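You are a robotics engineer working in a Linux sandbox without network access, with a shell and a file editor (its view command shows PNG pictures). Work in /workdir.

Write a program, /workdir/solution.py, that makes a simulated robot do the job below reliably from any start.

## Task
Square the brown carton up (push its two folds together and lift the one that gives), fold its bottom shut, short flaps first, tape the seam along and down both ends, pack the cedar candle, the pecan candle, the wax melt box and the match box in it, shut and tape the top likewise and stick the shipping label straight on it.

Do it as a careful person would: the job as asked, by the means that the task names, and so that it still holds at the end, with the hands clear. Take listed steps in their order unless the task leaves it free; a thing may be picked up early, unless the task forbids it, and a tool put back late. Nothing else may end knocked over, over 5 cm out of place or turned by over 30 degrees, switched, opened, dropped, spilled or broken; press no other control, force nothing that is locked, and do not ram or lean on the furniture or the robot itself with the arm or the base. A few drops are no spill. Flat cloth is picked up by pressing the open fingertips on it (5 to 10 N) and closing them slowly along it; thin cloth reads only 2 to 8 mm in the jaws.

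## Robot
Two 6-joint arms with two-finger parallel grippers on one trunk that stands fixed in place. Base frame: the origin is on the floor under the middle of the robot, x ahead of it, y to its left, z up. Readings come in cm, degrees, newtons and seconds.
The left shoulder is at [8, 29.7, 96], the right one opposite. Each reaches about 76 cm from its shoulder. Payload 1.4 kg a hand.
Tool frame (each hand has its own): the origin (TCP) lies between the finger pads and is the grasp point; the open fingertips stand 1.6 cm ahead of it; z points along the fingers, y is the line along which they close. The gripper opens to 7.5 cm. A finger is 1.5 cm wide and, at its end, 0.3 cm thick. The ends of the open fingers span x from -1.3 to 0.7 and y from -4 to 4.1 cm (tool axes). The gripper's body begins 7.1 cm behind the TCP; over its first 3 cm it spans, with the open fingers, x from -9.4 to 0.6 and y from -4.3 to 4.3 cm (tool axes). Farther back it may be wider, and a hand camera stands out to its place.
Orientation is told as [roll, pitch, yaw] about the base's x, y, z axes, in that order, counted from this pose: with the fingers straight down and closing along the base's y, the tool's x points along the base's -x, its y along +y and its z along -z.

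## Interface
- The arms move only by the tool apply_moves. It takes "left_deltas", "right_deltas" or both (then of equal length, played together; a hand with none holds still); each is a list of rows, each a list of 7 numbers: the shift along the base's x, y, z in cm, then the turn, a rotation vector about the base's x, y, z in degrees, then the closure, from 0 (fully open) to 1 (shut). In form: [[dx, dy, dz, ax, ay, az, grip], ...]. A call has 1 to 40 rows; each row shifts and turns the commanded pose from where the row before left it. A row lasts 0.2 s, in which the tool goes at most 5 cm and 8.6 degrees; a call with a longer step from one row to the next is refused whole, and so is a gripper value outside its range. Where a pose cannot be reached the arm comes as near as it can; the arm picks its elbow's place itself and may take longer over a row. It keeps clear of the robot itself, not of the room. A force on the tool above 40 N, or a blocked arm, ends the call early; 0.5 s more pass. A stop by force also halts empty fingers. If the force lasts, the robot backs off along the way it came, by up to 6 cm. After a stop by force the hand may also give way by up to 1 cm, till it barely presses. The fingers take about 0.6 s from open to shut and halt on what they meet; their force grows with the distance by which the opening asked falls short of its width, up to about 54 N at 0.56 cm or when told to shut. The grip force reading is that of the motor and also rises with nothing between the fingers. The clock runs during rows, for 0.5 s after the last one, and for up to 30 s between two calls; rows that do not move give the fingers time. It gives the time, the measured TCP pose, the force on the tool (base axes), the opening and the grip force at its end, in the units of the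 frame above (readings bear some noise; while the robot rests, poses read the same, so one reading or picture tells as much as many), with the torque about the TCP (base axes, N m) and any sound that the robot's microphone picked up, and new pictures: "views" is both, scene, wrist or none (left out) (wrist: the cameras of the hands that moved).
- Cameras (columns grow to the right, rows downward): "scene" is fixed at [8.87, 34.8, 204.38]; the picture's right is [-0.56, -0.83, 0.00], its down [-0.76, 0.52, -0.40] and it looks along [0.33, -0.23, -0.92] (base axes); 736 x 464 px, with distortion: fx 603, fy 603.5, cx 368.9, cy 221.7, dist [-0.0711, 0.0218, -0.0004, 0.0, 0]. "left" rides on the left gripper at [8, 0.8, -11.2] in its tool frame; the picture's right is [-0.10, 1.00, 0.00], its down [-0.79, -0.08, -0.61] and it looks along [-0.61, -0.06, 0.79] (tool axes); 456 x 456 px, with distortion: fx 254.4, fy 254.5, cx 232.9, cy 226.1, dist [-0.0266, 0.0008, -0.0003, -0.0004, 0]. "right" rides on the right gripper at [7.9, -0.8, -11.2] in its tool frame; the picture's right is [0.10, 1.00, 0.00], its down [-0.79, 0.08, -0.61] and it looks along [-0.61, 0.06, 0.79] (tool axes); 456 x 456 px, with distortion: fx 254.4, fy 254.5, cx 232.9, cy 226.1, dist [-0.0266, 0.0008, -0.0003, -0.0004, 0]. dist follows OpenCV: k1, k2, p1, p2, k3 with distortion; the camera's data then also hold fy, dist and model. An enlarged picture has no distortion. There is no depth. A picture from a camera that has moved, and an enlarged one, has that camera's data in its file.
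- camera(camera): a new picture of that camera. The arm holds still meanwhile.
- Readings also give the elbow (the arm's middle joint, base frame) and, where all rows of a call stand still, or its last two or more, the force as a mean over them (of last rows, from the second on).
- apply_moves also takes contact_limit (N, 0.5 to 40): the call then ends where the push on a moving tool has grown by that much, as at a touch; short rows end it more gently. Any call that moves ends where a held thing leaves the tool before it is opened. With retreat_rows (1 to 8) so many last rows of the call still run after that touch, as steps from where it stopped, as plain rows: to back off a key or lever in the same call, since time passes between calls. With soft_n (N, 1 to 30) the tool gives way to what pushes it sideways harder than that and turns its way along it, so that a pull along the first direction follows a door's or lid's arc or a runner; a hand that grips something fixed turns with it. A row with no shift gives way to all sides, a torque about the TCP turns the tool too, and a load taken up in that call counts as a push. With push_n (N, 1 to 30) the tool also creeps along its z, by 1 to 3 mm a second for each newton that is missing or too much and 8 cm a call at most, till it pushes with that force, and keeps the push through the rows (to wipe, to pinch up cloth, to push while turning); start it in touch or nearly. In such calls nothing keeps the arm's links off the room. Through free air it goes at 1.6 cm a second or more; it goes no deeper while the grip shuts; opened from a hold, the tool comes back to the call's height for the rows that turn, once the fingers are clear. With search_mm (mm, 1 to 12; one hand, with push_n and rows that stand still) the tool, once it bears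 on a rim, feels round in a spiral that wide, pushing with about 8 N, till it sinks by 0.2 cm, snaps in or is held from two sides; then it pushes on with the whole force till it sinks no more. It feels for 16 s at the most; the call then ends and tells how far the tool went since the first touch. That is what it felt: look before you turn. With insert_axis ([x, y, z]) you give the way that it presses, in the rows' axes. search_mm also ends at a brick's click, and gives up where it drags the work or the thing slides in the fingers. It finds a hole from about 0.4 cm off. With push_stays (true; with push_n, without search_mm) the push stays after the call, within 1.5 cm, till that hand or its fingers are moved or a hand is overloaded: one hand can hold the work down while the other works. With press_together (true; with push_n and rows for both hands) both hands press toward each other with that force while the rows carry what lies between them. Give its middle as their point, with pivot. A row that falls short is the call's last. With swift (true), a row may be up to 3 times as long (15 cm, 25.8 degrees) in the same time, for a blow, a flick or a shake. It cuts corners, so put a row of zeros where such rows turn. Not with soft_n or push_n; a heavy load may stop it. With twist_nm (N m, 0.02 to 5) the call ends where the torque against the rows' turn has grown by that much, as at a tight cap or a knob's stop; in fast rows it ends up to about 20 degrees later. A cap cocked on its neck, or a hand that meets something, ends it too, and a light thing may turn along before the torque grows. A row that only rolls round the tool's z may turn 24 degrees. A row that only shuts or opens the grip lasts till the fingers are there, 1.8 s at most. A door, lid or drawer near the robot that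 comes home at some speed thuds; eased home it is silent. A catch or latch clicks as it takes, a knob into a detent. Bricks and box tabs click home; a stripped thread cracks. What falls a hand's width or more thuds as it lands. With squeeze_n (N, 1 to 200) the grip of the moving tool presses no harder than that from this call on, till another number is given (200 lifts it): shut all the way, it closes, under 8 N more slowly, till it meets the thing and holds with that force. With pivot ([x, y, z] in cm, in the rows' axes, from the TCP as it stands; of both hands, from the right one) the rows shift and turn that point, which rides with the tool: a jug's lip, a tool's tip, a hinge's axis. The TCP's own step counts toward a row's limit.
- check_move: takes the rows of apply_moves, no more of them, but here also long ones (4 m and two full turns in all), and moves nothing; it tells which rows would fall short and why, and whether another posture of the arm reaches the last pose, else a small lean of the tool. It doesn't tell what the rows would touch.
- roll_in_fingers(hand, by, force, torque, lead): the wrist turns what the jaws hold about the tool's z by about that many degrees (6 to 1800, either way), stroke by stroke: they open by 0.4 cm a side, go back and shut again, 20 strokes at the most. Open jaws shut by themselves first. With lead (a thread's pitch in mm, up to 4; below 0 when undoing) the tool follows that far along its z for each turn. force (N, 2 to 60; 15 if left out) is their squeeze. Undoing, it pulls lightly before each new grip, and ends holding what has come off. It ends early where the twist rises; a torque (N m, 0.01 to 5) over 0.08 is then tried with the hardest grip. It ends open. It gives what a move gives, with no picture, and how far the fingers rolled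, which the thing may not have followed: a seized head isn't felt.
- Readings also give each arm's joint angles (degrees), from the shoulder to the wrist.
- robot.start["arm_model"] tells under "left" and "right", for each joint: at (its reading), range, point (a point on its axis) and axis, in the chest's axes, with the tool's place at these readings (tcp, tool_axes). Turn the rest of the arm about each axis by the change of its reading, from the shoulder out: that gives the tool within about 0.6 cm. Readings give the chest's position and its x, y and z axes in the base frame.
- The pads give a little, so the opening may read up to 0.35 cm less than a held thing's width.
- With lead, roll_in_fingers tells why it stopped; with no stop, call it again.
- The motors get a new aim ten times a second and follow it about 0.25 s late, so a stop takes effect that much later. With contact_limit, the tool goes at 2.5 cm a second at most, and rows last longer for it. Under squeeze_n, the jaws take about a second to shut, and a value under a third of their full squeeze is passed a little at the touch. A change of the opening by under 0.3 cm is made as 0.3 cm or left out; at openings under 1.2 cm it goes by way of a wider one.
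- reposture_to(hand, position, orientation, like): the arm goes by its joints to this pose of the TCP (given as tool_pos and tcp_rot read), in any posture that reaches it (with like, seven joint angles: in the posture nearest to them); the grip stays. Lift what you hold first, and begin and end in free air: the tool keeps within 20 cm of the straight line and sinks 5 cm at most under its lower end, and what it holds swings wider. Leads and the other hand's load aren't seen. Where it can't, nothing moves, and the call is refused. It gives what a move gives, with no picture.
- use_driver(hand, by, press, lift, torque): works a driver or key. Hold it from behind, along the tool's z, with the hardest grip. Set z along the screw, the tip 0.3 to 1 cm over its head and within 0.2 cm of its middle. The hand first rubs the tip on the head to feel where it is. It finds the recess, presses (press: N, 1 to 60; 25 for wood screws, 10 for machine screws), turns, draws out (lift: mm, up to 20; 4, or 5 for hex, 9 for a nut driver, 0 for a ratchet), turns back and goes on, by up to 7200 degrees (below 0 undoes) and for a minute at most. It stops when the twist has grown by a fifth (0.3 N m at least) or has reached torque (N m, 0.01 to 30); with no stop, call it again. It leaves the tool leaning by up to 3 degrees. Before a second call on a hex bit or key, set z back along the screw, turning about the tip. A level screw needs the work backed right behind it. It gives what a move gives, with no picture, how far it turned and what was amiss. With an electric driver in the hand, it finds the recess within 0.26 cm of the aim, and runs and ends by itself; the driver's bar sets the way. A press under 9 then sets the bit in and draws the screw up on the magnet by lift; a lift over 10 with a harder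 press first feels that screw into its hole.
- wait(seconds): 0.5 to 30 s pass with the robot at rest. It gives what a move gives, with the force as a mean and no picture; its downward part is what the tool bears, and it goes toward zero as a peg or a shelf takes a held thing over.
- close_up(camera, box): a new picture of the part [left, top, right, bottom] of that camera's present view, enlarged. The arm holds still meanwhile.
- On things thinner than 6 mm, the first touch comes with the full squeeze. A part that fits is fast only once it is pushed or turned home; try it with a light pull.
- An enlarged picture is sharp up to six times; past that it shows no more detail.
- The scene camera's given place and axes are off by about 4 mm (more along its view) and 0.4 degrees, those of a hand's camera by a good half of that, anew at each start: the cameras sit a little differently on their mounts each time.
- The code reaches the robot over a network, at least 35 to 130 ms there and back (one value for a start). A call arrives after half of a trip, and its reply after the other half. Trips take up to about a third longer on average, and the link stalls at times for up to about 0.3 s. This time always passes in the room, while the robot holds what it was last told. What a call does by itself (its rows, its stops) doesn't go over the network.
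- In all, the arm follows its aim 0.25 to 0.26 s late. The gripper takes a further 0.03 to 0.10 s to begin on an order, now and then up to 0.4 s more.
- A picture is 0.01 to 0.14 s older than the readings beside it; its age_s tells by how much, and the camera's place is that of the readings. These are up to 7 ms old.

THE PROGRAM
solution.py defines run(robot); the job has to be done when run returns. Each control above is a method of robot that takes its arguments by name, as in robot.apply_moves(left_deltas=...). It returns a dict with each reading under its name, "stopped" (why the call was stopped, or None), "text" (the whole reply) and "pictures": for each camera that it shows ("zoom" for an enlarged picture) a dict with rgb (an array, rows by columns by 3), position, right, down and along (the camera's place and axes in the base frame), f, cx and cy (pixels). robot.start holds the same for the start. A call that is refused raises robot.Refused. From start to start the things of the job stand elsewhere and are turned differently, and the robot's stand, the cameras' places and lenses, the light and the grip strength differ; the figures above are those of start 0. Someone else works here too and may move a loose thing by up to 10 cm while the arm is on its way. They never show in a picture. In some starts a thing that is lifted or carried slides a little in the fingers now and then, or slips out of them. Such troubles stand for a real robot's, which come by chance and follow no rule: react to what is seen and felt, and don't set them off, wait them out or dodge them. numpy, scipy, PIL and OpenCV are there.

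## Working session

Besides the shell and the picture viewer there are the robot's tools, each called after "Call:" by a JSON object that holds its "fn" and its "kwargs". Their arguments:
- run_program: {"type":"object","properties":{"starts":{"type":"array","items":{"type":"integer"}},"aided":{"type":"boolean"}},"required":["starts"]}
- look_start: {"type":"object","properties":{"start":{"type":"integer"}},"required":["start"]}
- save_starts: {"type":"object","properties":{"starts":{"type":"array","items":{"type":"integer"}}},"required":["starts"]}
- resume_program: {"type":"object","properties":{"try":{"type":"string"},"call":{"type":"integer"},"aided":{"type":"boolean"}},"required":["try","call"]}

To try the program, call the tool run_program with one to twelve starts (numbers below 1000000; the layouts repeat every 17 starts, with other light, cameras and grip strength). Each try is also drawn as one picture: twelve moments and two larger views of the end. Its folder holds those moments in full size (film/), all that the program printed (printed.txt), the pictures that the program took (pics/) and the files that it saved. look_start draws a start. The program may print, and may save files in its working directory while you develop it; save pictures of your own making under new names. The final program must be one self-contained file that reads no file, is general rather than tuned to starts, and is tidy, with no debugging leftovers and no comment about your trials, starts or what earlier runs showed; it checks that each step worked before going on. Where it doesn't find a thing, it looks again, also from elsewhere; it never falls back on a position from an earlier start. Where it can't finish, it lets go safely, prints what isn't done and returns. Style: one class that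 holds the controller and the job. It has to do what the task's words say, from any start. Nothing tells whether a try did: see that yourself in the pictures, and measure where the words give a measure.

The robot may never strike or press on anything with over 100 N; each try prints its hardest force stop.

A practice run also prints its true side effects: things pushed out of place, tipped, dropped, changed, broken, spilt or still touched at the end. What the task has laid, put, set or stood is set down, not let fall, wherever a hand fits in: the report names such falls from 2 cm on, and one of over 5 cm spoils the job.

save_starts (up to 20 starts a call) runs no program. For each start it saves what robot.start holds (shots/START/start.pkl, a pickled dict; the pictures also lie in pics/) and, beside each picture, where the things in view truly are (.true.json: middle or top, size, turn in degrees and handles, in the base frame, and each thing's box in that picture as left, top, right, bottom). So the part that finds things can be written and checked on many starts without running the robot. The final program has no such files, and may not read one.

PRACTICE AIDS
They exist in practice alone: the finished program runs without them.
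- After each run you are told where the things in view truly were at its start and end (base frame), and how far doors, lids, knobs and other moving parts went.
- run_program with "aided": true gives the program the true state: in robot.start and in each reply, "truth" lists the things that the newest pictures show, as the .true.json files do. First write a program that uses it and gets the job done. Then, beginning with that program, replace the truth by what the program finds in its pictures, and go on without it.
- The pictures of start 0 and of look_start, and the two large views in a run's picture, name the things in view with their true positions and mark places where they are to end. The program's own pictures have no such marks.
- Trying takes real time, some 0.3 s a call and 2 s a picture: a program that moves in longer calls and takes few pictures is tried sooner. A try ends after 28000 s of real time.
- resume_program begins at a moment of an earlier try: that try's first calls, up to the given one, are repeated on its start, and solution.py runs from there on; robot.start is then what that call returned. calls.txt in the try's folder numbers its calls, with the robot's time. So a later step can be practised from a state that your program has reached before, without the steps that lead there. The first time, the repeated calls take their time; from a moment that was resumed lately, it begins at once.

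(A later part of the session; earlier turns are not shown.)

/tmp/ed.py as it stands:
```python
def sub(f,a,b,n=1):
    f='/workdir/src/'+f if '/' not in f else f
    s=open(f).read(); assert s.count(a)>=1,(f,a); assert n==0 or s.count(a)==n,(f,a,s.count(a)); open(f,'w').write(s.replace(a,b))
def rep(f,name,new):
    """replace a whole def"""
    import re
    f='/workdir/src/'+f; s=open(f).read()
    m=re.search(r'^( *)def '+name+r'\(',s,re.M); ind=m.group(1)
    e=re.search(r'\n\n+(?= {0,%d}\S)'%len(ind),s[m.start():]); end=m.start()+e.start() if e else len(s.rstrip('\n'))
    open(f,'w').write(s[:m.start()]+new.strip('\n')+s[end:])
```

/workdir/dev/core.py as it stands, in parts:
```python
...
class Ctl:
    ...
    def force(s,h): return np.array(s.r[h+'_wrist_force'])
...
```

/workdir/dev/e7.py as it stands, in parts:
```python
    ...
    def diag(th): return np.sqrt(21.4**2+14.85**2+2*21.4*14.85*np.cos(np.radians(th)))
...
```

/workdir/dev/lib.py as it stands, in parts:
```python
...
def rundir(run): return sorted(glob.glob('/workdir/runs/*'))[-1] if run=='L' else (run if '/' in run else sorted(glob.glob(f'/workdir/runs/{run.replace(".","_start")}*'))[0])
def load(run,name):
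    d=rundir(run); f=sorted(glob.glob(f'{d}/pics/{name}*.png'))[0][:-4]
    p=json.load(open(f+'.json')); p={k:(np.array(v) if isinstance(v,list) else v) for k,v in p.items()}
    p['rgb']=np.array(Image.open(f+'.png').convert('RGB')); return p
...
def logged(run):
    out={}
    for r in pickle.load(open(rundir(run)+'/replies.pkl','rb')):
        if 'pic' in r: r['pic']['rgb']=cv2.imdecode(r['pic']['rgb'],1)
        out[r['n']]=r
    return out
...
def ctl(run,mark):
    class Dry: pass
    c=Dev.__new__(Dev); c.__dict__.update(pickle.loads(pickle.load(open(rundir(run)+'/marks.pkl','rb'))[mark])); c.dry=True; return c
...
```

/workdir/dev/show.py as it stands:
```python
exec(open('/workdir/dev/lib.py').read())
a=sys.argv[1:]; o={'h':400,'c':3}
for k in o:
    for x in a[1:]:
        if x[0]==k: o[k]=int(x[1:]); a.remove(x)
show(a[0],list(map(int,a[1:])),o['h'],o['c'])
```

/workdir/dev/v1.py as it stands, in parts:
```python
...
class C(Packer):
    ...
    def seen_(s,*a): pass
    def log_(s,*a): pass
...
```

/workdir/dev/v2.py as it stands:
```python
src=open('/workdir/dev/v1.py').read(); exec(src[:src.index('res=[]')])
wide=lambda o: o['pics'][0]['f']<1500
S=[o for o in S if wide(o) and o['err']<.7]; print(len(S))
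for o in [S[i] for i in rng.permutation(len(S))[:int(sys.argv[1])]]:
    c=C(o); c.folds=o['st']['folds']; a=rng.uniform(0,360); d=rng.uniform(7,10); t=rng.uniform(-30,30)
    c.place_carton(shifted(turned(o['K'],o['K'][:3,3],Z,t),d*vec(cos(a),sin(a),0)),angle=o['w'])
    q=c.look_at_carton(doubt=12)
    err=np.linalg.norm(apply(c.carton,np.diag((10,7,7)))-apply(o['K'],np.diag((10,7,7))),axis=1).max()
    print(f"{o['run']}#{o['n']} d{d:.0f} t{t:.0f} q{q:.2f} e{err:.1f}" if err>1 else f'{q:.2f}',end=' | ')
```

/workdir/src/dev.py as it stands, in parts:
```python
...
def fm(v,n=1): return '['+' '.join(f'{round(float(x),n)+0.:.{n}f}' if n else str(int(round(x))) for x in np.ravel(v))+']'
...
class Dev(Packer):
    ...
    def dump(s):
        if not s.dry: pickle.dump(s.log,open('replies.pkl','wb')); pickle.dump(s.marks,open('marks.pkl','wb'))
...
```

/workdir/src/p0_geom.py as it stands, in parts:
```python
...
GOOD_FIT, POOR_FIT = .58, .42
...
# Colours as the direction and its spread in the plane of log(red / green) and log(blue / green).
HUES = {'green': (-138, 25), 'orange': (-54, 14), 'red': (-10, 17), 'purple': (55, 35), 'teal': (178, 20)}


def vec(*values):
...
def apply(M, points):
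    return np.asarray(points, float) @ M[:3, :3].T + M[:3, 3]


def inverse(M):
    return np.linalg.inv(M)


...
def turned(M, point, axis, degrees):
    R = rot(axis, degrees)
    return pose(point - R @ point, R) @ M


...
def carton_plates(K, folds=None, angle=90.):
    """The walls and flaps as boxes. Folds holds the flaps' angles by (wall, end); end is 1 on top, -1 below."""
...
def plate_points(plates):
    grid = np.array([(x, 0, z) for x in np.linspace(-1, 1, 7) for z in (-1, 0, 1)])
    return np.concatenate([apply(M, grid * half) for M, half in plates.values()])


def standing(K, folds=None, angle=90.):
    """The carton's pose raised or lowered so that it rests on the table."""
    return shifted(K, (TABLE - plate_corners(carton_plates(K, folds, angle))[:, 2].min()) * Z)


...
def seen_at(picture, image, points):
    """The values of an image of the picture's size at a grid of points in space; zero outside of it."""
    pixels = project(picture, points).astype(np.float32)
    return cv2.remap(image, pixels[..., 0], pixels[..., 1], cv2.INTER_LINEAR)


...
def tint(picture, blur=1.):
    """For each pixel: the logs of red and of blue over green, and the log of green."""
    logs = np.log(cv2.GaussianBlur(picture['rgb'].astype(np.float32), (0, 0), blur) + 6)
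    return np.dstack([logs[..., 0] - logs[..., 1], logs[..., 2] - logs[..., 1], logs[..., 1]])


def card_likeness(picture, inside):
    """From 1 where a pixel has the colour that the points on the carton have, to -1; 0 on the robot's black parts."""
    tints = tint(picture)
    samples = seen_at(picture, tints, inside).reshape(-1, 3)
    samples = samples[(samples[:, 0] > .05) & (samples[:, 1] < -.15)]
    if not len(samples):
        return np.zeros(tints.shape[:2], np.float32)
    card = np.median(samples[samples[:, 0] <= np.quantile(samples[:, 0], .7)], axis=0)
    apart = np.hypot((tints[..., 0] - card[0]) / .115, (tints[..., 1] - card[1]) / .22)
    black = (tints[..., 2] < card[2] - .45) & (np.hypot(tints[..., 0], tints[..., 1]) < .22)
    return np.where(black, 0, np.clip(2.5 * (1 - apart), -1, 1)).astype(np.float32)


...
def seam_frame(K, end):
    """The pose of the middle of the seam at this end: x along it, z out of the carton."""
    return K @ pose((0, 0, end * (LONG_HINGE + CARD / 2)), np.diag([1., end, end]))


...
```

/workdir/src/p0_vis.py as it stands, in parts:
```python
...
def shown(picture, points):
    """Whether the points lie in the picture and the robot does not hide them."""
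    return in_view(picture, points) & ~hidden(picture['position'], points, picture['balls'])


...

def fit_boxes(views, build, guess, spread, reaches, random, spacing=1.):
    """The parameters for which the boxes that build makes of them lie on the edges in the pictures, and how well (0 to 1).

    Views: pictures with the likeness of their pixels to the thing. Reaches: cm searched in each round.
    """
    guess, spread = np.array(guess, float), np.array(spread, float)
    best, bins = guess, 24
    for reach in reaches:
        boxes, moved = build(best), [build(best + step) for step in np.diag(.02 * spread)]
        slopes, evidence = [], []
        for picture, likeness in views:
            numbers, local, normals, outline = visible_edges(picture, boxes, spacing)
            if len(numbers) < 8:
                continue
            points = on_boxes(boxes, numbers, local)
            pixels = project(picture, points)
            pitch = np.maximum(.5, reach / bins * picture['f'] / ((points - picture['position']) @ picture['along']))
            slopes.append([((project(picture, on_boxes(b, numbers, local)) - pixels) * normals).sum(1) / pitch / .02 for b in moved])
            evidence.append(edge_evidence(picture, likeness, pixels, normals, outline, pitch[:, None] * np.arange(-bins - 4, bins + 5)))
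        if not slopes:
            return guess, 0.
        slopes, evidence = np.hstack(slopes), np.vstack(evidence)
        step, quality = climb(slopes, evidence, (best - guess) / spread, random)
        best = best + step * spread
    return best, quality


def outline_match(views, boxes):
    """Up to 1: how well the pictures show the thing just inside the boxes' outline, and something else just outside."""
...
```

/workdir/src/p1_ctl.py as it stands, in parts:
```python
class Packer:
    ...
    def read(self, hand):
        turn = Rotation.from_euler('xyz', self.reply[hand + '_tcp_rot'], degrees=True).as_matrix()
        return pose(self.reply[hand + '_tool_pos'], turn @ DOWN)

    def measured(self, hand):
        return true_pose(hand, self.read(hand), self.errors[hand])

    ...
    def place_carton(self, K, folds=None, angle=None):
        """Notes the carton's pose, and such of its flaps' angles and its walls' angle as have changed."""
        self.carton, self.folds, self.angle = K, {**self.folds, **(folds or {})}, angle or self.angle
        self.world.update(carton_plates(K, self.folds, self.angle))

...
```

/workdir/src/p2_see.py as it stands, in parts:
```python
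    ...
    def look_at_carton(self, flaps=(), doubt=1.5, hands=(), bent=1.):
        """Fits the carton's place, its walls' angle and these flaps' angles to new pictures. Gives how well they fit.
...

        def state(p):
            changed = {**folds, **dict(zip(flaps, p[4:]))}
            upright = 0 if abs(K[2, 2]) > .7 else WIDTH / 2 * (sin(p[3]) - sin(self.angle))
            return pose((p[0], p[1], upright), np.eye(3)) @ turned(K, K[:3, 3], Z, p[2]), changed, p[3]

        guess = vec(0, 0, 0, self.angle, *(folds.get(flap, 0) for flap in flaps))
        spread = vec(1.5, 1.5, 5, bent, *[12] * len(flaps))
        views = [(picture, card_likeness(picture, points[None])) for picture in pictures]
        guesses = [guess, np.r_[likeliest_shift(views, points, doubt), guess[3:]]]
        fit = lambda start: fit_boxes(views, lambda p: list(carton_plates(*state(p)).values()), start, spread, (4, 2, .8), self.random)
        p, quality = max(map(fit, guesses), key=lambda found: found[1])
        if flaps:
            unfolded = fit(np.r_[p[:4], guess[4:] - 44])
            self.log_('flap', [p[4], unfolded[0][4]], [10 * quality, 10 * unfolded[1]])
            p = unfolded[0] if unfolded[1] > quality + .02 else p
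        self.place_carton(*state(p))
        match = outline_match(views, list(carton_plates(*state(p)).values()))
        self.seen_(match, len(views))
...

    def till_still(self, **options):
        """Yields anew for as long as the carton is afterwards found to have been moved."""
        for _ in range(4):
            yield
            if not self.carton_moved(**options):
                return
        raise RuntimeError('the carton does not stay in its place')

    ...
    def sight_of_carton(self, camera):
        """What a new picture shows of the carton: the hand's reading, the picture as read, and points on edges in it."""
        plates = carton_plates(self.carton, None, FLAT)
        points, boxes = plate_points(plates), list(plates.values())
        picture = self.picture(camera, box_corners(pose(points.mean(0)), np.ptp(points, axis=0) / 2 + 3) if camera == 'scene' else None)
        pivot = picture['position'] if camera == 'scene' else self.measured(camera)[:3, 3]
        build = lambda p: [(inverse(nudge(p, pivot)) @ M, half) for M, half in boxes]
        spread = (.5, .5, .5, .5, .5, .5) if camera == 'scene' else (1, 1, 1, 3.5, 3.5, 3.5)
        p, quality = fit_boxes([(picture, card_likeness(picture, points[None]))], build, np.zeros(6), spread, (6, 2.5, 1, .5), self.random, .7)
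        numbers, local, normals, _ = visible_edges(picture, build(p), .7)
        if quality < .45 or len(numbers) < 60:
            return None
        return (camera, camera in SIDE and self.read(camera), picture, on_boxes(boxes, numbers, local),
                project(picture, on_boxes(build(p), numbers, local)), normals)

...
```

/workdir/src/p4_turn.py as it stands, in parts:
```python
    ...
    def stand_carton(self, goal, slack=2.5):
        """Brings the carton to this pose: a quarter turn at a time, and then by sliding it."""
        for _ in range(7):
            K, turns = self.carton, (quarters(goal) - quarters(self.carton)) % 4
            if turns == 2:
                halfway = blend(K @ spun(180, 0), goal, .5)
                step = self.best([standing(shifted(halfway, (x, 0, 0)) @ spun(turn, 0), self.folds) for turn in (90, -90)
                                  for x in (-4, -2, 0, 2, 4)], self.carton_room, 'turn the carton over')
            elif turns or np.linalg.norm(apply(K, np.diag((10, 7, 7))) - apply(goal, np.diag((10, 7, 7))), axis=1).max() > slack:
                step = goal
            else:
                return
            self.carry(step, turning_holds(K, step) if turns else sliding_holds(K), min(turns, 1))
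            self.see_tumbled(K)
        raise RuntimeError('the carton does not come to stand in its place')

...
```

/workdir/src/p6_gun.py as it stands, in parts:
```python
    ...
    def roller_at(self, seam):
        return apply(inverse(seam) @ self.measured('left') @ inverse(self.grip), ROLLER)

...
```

```bash
cd /workdir; cat > /tmp/e.py <<'E'
exec(open('/workdir/dev/ed.py').read())
rep('p0_vis.py','fit_boxes',open('/workdir/src/p0_vis.py').read().split('def fit_boxes')[1].split('\n\n\n')[0].join(['def fit_boxes','']))
rep('p0_geom.py','card_likeness','''
def card_colour(picture, points):
    """The tint that the picture shows at these points of the carton."""
    samples = seen_at(picture, tint(picture), points[None])[0]
    samples = samples[(samples[:, 0] > .05) & (samples[:, 1] < -.15)]
    return np.median(samples[samples[:, 0] <= np.quantile(samples[:, 0], .7)], axis=0) if len(samples) else CARD_TINT


def card_likeness(picture, card):
    """From 1 where a pixel has the card's tint, to -1; 0 on the robot's black parts."""
    tints = tint(picture)
    apart = np.hypot((tints[..., 0] - card[0]) / .115, (tints[..., 1] - card[1]) / .22)
    black = (tints[..., 2] < card[2] - .45) & (np.hypot(tints[..., 0], tints[..., 1]) < .22)
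    return np.where(black, 0, np.clip(2.5 * (1 - apart), -1, 1)).astype(np.float32)


def card_views(pictures, points):
    """The pictures, each with its pixels' likeness to what it shows at these points of the carton."""
    return [(picture, card_likeness(picture, card_colour(picture, points))) for picture in pictures]
''')
sub('p2_see.py','[(picture, card_likeness(picture, points[None]))], build','card_views([picture], points), build')
s=open('/workdir/src/p2_see.py').read(); a=s.index("        views = [(picture, card_likeness"); b=s.index("    def till_still")
s=s[:a]+'''
        def fit(start):
            views = lambda p: card_views(pictures, plate_points(carton_plates(*state(p))))
            boxes = lambda p: list(carton_plates(*state(p)).values())
            p, edges = fit_boxes(views(start), boxes, start, spread, (4, 2, .8), self.random)
            return p, edges, outline_match(views(p), boxes(p))

        shift = likeliest_shift(pictures[0], card_likeness(pictures[0], self.card), points, doubt)
        p, edges, match = max(fit(guess), fit(np.r_[shift, guess[3:]]), key=lambda found: sum(found[1:]))
        if flaps:
            unfolded = fit(np.r_[p[:4], guess[4:] - 44])
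            self.log_('flap', [p[4], unfolded[0][4]], [10 * edges, 10 * unfolded[1]])
            p, edges, match = unfolded if unfolded[1] > edges + .02 else (p, edges, match)
        self.place_carton(*state(p))
        self.seen_(match, len(pictures))
        return match

    def carton_moved(self, **options):
        """Looks at the carton again, farther round if need be. True if it is not where it was."""
        before, angle = self.carton, self.angle
        if self.look_at_carton(**options) < GOOD_FIT:
            self.place_carton(before, angle=angle)
            if self.look_at_carton(**{**options, 'doubt': 12}) < POOR_FIT:
                self.place_carton(before, angle=angle)
                raise RuntimeError('the carton is lost from sight')
        return apart(before, self.carton) > 1.2

'''+s[b:]
open('/workdir/src/p2_see.py','w').write(s)
rep('p0_vis.py','likeliest_shift','''
def likeliest_shift(picture, likeness, points, doubt):
    """The shift along x and y and the turn, within the doubt in cm, that put the most of these points on the thing."""
    shifts = np.array(list(itertools.product(*[np.linspace(-doubt, doubt, 1 + 2 * int(doubt / 1.5 + .5))] * 2, (0,))))
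    points, found = points[::2], []
    for yaw in np.linspace(-3, 3, 7) * min(12, 1.5 * doubt):
        moved = apply(turned(np.eye(4), points.mean(0), Z, yaw), points) + shifts[:, None]
        scores = (seen_at(picture, likeness, moved) * shown(picture, moved)).mean(1) - .002 * np.linalg.norm(shifts, axis=1)
        found.append((scores.max() - .0005 * abs(yaw), *shifts[scores.argmax(), :2], yaw))
    return max(found)[1:]
''')
sub('p0_geom.py','''def standing(''','''def apart(K, other):
    """By how many cm two poses of the carton differ."""
    return np.linalg.norm(apply(K, np.diag((10, 7, 7))) - apply(other, np.diag((10, 7, 7))), axis=1).max()


def standing(''')
sub('p4_turn.py','np.linalg.norm(apply(K, np.diag((10, 7, 7))) - apply(goal, np.diag((10, 7, 7))), axis=1).max()','apart(K, goal)')
sub('p0_geom.py',"'teal': (178, 20)}\n","'teal': (178, 20)}\nCARD_TINT = np.array([.24, -.42, 4.9])\n")
E
python3 /tmp/e.py; cat > /tmp/a.py <<'E'
exec(open('/workdir/dev/lib.py').read())
S=pickle.load(open('/workdir/dev/set080.pkl','rb')); out={}
for r in sorted({o['run'] for o in S}):
    cs=np.array([card_colour({**o['pics'][0],'rgb':cv2.imdecode(o['pics'][0]['rgb'],1)},plate_points(carton_plates(o['K'],o['st']['folds'],o['w']))) for o in S if o['run']==r][::3])
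    print(r,cs[0],np.quantile(cs,.03,axis=0),np.quantile(cs,.97,axis=0)); out[r]=cs[0]
pickle.dump(out,open('/tmp/cards.pkl','wb'))
E
python3 /tmp/a.py; sed -i "s/s.o=o; /s.o=o; s.card=pickle.load(open('\/tmp\/cards.pkl','rb'))[o['run']]; /" dev/v1.py; time OMP_NUM_THREADS=1 python3 dev/v2.py 70
```

```text
102 [ 0.21 -0.34  4.96] [ 0.2  -0.34  4.33] [ 0.23 -0.28  5.02]
105 [ 0.16 -0.31  5.05] [ 0.15 -0.31  4.54] [ 0.18 -0.26  5.12]
106 [ 0.21 -0.32  5.04] [ 0.19 -0.32  4.53] [ 0.23 -0.25  5.14]
107 [ 0.21 -0.31  4.89] [ 0.19 -0.31  4.4 ] [ 0.22 -0.26  4.88]
108 [ 0.18 -0.34  5.04] [ 0.18 -0.34  4.4 ] [ 0.2  -0.28  5.11]
110 [ 0.21 -0.35  4.97] [ 0.2  -0.35  4.44] [ 0.24 -0.3   5.05]
112 [ 0.25 -0.37  4.84] [ 0.24 -0.38  4.41] [ 0.27 -0.37  4.92]
114 [ 0.21 -0.33  4.88] [ 0.21 -0.34  4.39] [ 0.24 -0.28  4.97]
116 [ 0.25 -0.38  5.01] [ 0.24 -0.37  4.75] [ 0.25 -0.34  5.11]
118 [ 0.22 -0.37  4.86] [ 0.22 -0.37  4.21] [ 0.25 -0.32  4.91]
805
0.75 | 0.78 | 0.86 | 0.74 | 0.93 | 0.70 | 0.66 | 0.77 | 0.98 | 0.86 | 0.80 | 0.69 | 0.96 | 0.90 | 0.83 | 0.66 | 0.93 | 0.94 | 0.81 | 0.76 | 0.66 | 0.78 | 0.70 | 0.88 | 0.74 | 0.76 | 0.84 | 0.86 | 0.91 | 0.75 | 0.77 | 0.73 | 0.92 | 0.83 | 0.71 | 0.74 | 0.87 | 0.90 | 0.82 | 0.83 | 0.72 | 0.92 | 0.91 | 0.74 | 0.82 | 0.83 | 0.70 | 0.83 | 0.78 | 0.62 | 0.88 | 0.59 | 0.73 | 0.89 | 114#762 d9 t22 q0.17 e7.1 | 0.65 | 0.79 | 0.92 | 0.85 | 0.93 | 0.89 | 0.90 | 0.58 | 0.75 | 0.79 | 0.85 | 0.63 | 0.91 | 0.92 | 0.95 | 
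real	1m3.231s
user	0m57.746s
sys	0m4.869s
```

View /workdir/runs/080_start114/film.png

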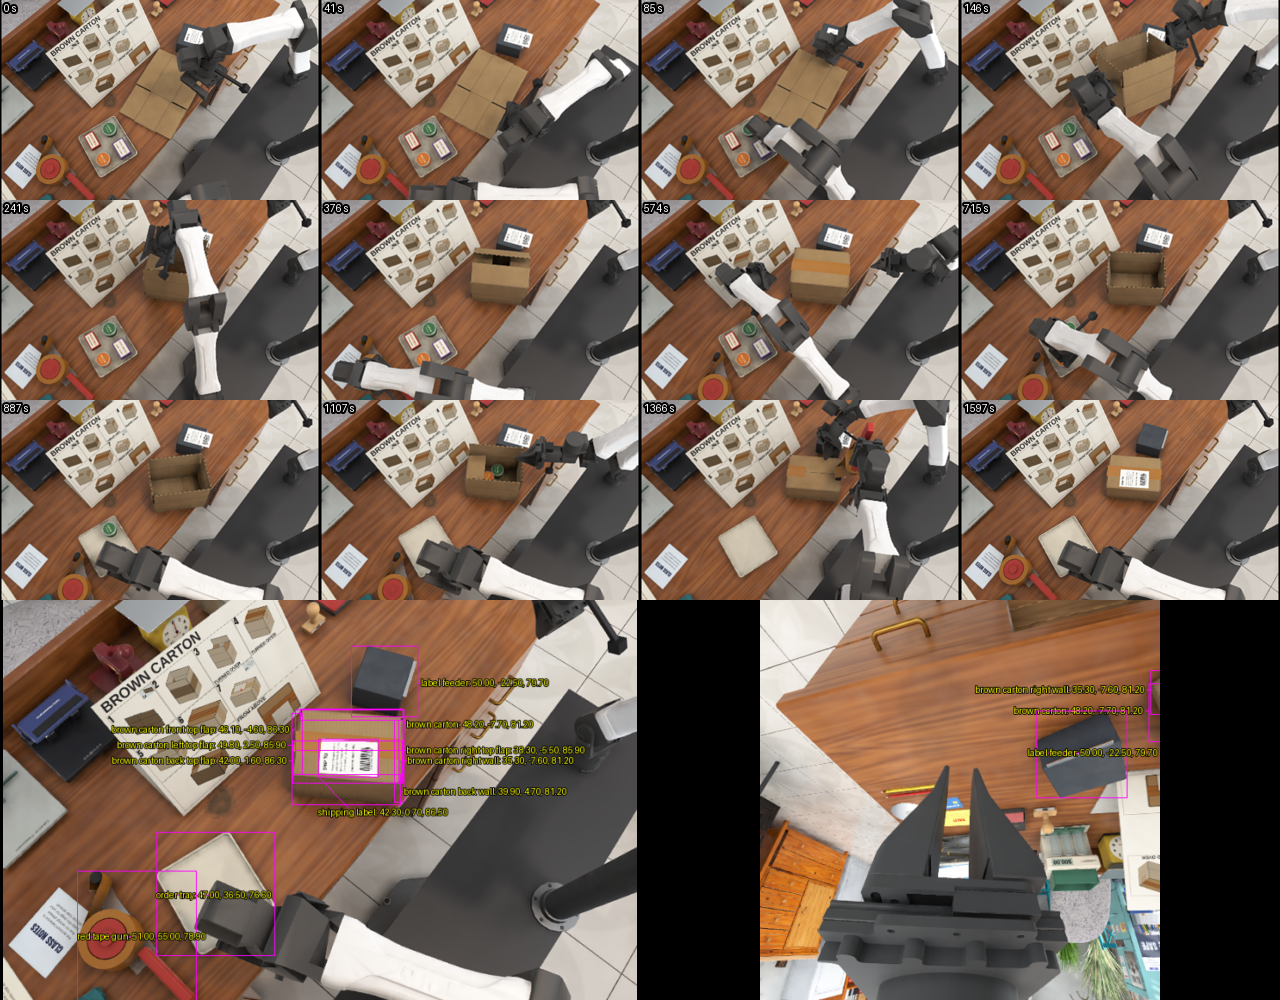

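```bash
cd /workdir; cat > dev/cuts.py <<'E'
exec(open('/workdir/dev/lib.py').read())
for d in sorted(glob.glob(f'/workdir/runs/{sys.argv[1]}_*')):
    c=ctl(d,'s2'); R=pickle.load(open(d+'/replies.pkl','rb')); st=None; o=[]; on=False; all_=[]
    for i,r in enumerate(R):
        if 'st' in r: st=r['st']; continue
        if st is None or st['K'] is None or 'left_tool_pos' not in r or not 1.5<r['left_finger_gap']<2.6: continue
        nx=next((x for x in R[i:] if 'st' in x),None)
        if nx is None or nx['st']['grip'] is None: continue
        c.grip=nx['st']['grip']; c.reply=r; S=seam_frame(st['K'],np.sign(st['K'][2,2])); p=c.roller_at(S)
        if abs(p[1])<2.5 and 10<p[0]<14 and -7<p[2]<-.5: on=True
        if on:
            o.append((p,r.get('heard','')))
            if p[0]>16.5 and p[2]>-3.5:
                low=min(q[2] for q,_ in o if q[0]<13.2); k=[j for j,(q,h) in enumerate(o) if 'snap' in h]
                all_.append(f"low{low:.1f} r{sum(h.count('rip') for _,h in o)} "+(f"S{k[0]-len(o)}" if k else 'NONE')); o=[]; on=False
    print(d[-3:],*all_,sep=' | ')
E
python3 dev/cuts.py 080
```

```text
102 | low-6.7 r2 NONE | low-6.8 r2 NONE | low-6.7 r0 NONE | low-6.6 r3 S-5 | low-6.7 r4 S-5
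105 | low-6.6 r2 S-4 | low-6.7 r2 NONE | low-6.7 r3 S-5 | low-6.6 r3 S-4
106 | low-6.6 r2 S-4 | low-6.4 r2 S-4 | low-6.4 r2 S-4 | low-6.4 r3 S-5 | low-6.5 r3 S-5
107 | low-6.6 r2 S-4 | low-6.5 r2 S-4 | low-6.7 r2 S-4 | low-6.6 r2 S-4 | low-6.5 r3 S-5 | low-6.6 r3 S-5
108 | low-6.8 r2 S-4 | low-6.9 r2 S-4 | low-6.9 r3 S-5 | low-6.8 r3 S-4
110 | low-6.6 r2 S-4 | low-6.2 r2 NONE
112 | low-6.6 r2 NONE | low-6.6 r1 NONE | low-6.5 r2 NONE | low-6.5 r2 NONE | low-6.5 r2 NONE | low-6.4 r2 NONE
114 | low-6.5 r2 S-3 | low-6.4 r2 S-3 | low-6.9 r3 S-5 | low-6.9 r3 S-4
116
118 | low-6.5 r2 S-3 | low-6.7 r2 S-3 | low-6.9 r3 S-5 | low-6.9 r3 S-4
```

```bash
cd /workdir; cat > dev/cuts2.py <<'E'
exec(open('/workdir/dev/lib.py').read())
for run in sys.argv[1:]:
    d=rundir(run); c=ctl(d,'s2'); R=pickle.load(open(d+'/replies.pkl','rb')); st=None; o=[]; on=False; cnt=0
    for i,r in enumerate(R):
        if 'st' in r: st=r['st']; continue
        if st is None or st['K'] is None or 'left_tool_pos' not in r or not 1.5<r['left_finger_gap']<2.6: continue
        nx=next((x for x in R[i:] if 'st' in x),None)
        if nx is None or nx['st']['grip'] is None: continue
        c.grip=nx['st']['grip']; c.reply=r; S=seam_frame(st['K'],np.sign(st['K'][2,2])); p=c.roller_at(S); T=inverse(S)@c.measured('left')@inverse(c.grip)
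        if abs(p[1])<2.5 and 10<p[0]<14 and -7.5<p[2]<-4: on=True
        if on:
            o.append(f"{fm(p[::2])[1:-1]} l{np.degrees(np.arctan2(T[0,0],-T[2,0])):.0f} F{fm((S[:3,:3].T@c.force('left'))[::2],0)}{'r'*r.get('heard','').count('rip')}{'S'*r.get('heard','').count('snap')}|")
            if p[0]>16.5 and p[2]>-3.5:
                cnt+=1
                if cnt<3: print(d[-3:],r['n'],*o)
                o=[]; on=False
E
python3 dev/cuts2.py 080.102 080.112 080.105 080.114 080.118 080.108; python3 dev/show.py 080.112 206 212 244 h420 c3
```

```text
102 228 11.7 -5.6 l-52 F[5 -1]r| 11.9 -6.7 l-41 F[5 -4]| 14.5 -7.0 l-25 F[4 -3]| 16.9 -6.6 l-11 F[5 -3]| 18.5 -1.0 l-9 F[-1 -5]|
102 266 11.8 -5.5 l-53 F[4 -3]r| 12.0 -6.8 l-41 F[4 -5]| 14.5 -7.0 l-25 F[3 -4]| 17.0 -6.6 l-11 F[4 -1]| 18.5 -1.0 l-9 F[1 -5]|
112 198 11.6 -5.1 l-52 F[2 -3]r| 11.9 -6.6 l-42 F[8 -4]| 14.5 -6.9 l-25 F[5 -3]| 16.9 -6.4 l-10 F[4 -1]| 18.2 -0.1 l-9 F[-1 -6]|
112 229 12.3 -4.0 l-52 F[10 -4]r| 12.2 -5.4 l-52 F[8 -4]| 12.4 -6.6 l-41 F[3 -3]| 15.0 -6.7 l-25 F[3 -3]| 17.2 -6.1 l-10 F[5 0]| 18.4 0.1 l-9 F[-4 -7]|
105 267 11.7 -5.2 l-51 F[5 -4]r| 11.7 -5.5 l-51 F[6 -3]| 12.0 -6.6 l-41 F[8 -4]S| 14.6 -6.9 l-25 F[6 -2]| 16.9 -6.3 l-11 F[5 0]| 18.5 0.3 l-8 F[-2 -6]|
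105 305 11.4 -4.8 l-53 F[6 -3]r| 11.5 -5.4 l-53 F[6 -3]| 11.6 -6.7 l-42 F[6 -4]| 14.4 -7.1 l-25 F[4 -3]| 16.8 -6.5 l-11 F[3 -3]| 18.6 -0.2 l-9 F[0 -3]|
114 214 11.6 -5.1 l-52 F[5 -3]r| 11.5 -5.5 l-52 F[6 -3]| 11.8 -6.5 l-41 F[5 -5]| 14.1 -6.9 l-26 F[5 -3]S| 16.5 -6.6 l-11 F[5 -2]| 18.4 0.1 l-9 F[-2 -5]|
114 251 11.6 -5.1 l-53 F[6 -2]r| 11.8 -6.4 l-41 F[6 -5]| 14.1 -6.9 l-26 F[2 -4]S| 16.4 -6.5 l-11 F[3 -2]| 18.4 0.0 l-9 F[-3 -5]|
118 216 11.7 -5.2 l-51 F[4 -4]r| 11.7 -5.7 l-52 F[5 -3]| 12.0 -6.5 l-41 F[8 -5]| 14.3 -7.0 l-25 F[6 -4]S| 16.6 -6.6 l-11 F[4 -1]| 18.1 -0.6 l-9 F[-2 -6]|
118 253 11.7 -5.2 l-52 F[6 -3]r| 11.9 -6.7 l-41 F[6 -5]| 14.3 -7.1 l-25 F[2 -4]S| 16.5 -6.7 l-11 F[3 -1]| 18.3 -0.5 l-9 F[-3 -8]|
108 234 11.8 -5.3 l-51 F[7 -1]r| 11.8 -5.6 l-51 F[10 -1]| 12.1 -6.8 l-41 F[7 -2]S| 14.4 -6.8 l-25 F[5 -3]| 16.5 -6.4 l-11 F[4 0]| 18.1 0.2 l-9 F[1 -3]|
108 272 12.0 -5.4 l-52 F[5 -2]r| 12.2 -6.9 l-41 F[6 -4]S| 14.6 -6.9 l-25 F[4 -2]| 16.8 -6.4 l-10 F[5 -1]| 18.2 -0.2 l-9 F[-2 -5]|
```

View /workdir/dev/o.png

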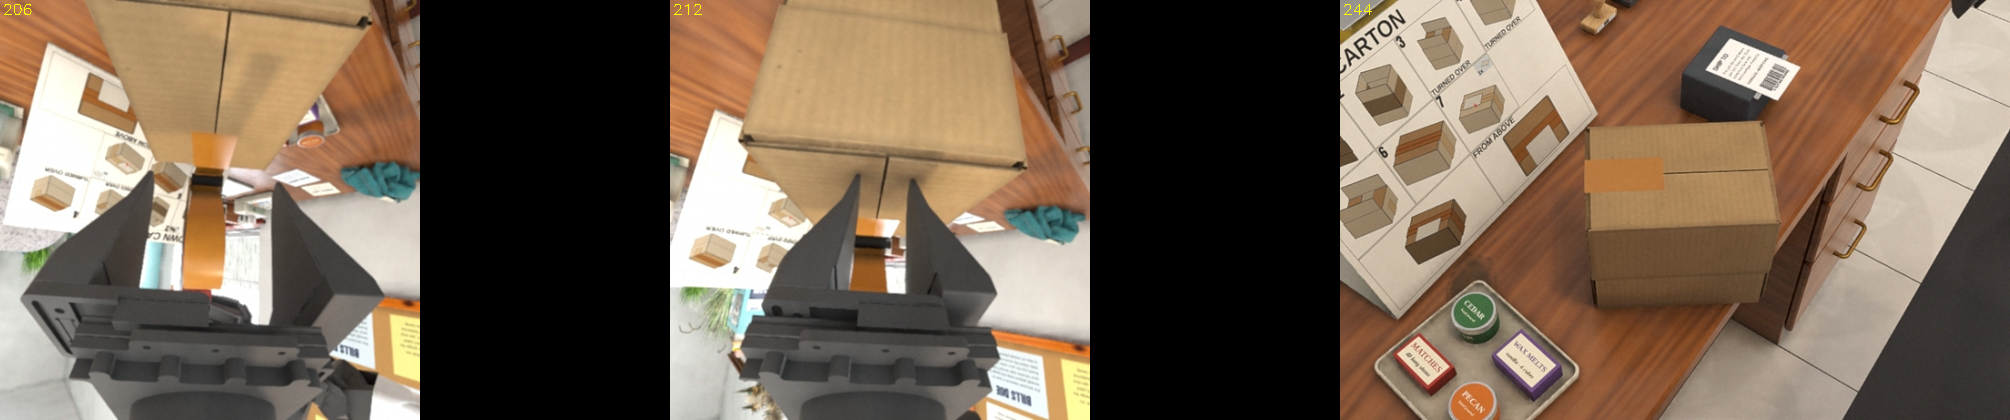

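```bash
cd /workdir; cat > /tmp/a.py <<'E'
exec(open('/workdir/dev/lib.py').read())
for run in ('080.102','080.112','080.105','080.110'):
    L=logged(run); print(run,[(n,L[n]['st']['cam'][0]) if 'pic' in L[n] else f'SNAP{n}' for n in L if 195<n<345 and (('pic' in L[n] and L[n]['st']['cam']!='scene') or 'snap' in L[n].get('heard',''))])
E
python3 /tmp/a.py; grep -n "cut\|blade" -i start0/pics/*.json | head -3; python3 -c "
import pickle; L=pickle.load(open('/workdir/runs/080_start112/replies.pkl','rb'))
print([t for r in L if r['n']==244 for t in r['truth'] if 'tape' in t['name']]); print({t['name'] for r in L for t in r.get('truth') or []})"
```

```text
080.102 [(200, 'l'), (214, 'l'), 'SNAP241', (243, 'l'), (273, 'r'), 'SNAP274', (276, 'l'), (314, 'l'), (322, 'l'), (324, 'l'), (334, 'l'), (335, 'l'), (338, 'l'), (340, 'l')]
080.112 [(206, 'r'), (212, 'r'), 'SNAP213', (214, 'l'), 'SNAP236', (237, 'l'), (246, 'l'), (259, 'l'), (282, 'r'), (288, 'r'), 'SNAP289', (290, 'l'), 'SNAP312', (313, 'l'), (338, 'l')]
080.105 [(226, 'l'), (232, 'l'), (239, 'l'), (252, 'l'), 'SNAP264', (282, 'l'), (312, 'r'), 'SNAP313', (315, 'l')]
080.110 [(212, 'r'), (224, 'r'), (251, 'r'), (265, 'r'), (277, 'r'), (284, 'r'), (329, 'l'), (335, 'l'), (342, 'l')]
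[{'name': 'red tape gun', 'centre': [46.2, 51.6, 78.9], 'size': [30.7, 12.5, 5.8], 'yaw': -35.0, 'tilt': 0, 'foot_top_z': [76.0, 81.8], 'handles': [[37.6, 55.6, 78.9]]}]
{'brown carton left bottom flap', 'rubber stamp', 'leaflet', 'match box', 'top left desk drawer', 'wax melt box', 'brown carton inside', 'pecan candle', 'red tape gun', 'label feeder', 'brown carton right top flap', 'brown carton back wall', 'order tray', 'folded booklet', 'brown carton left top flap', 'brown carton back bottom flap', 'brown carton right bottom flap', 'teal t-shirt', 'brown carton right wall', 'cedar candle', 'shipping label', 'brown carton left wall', 'brown carton', 'brown carton back top flap', 'brown carton front top flap', 'brown carton front bottom flap'}
```

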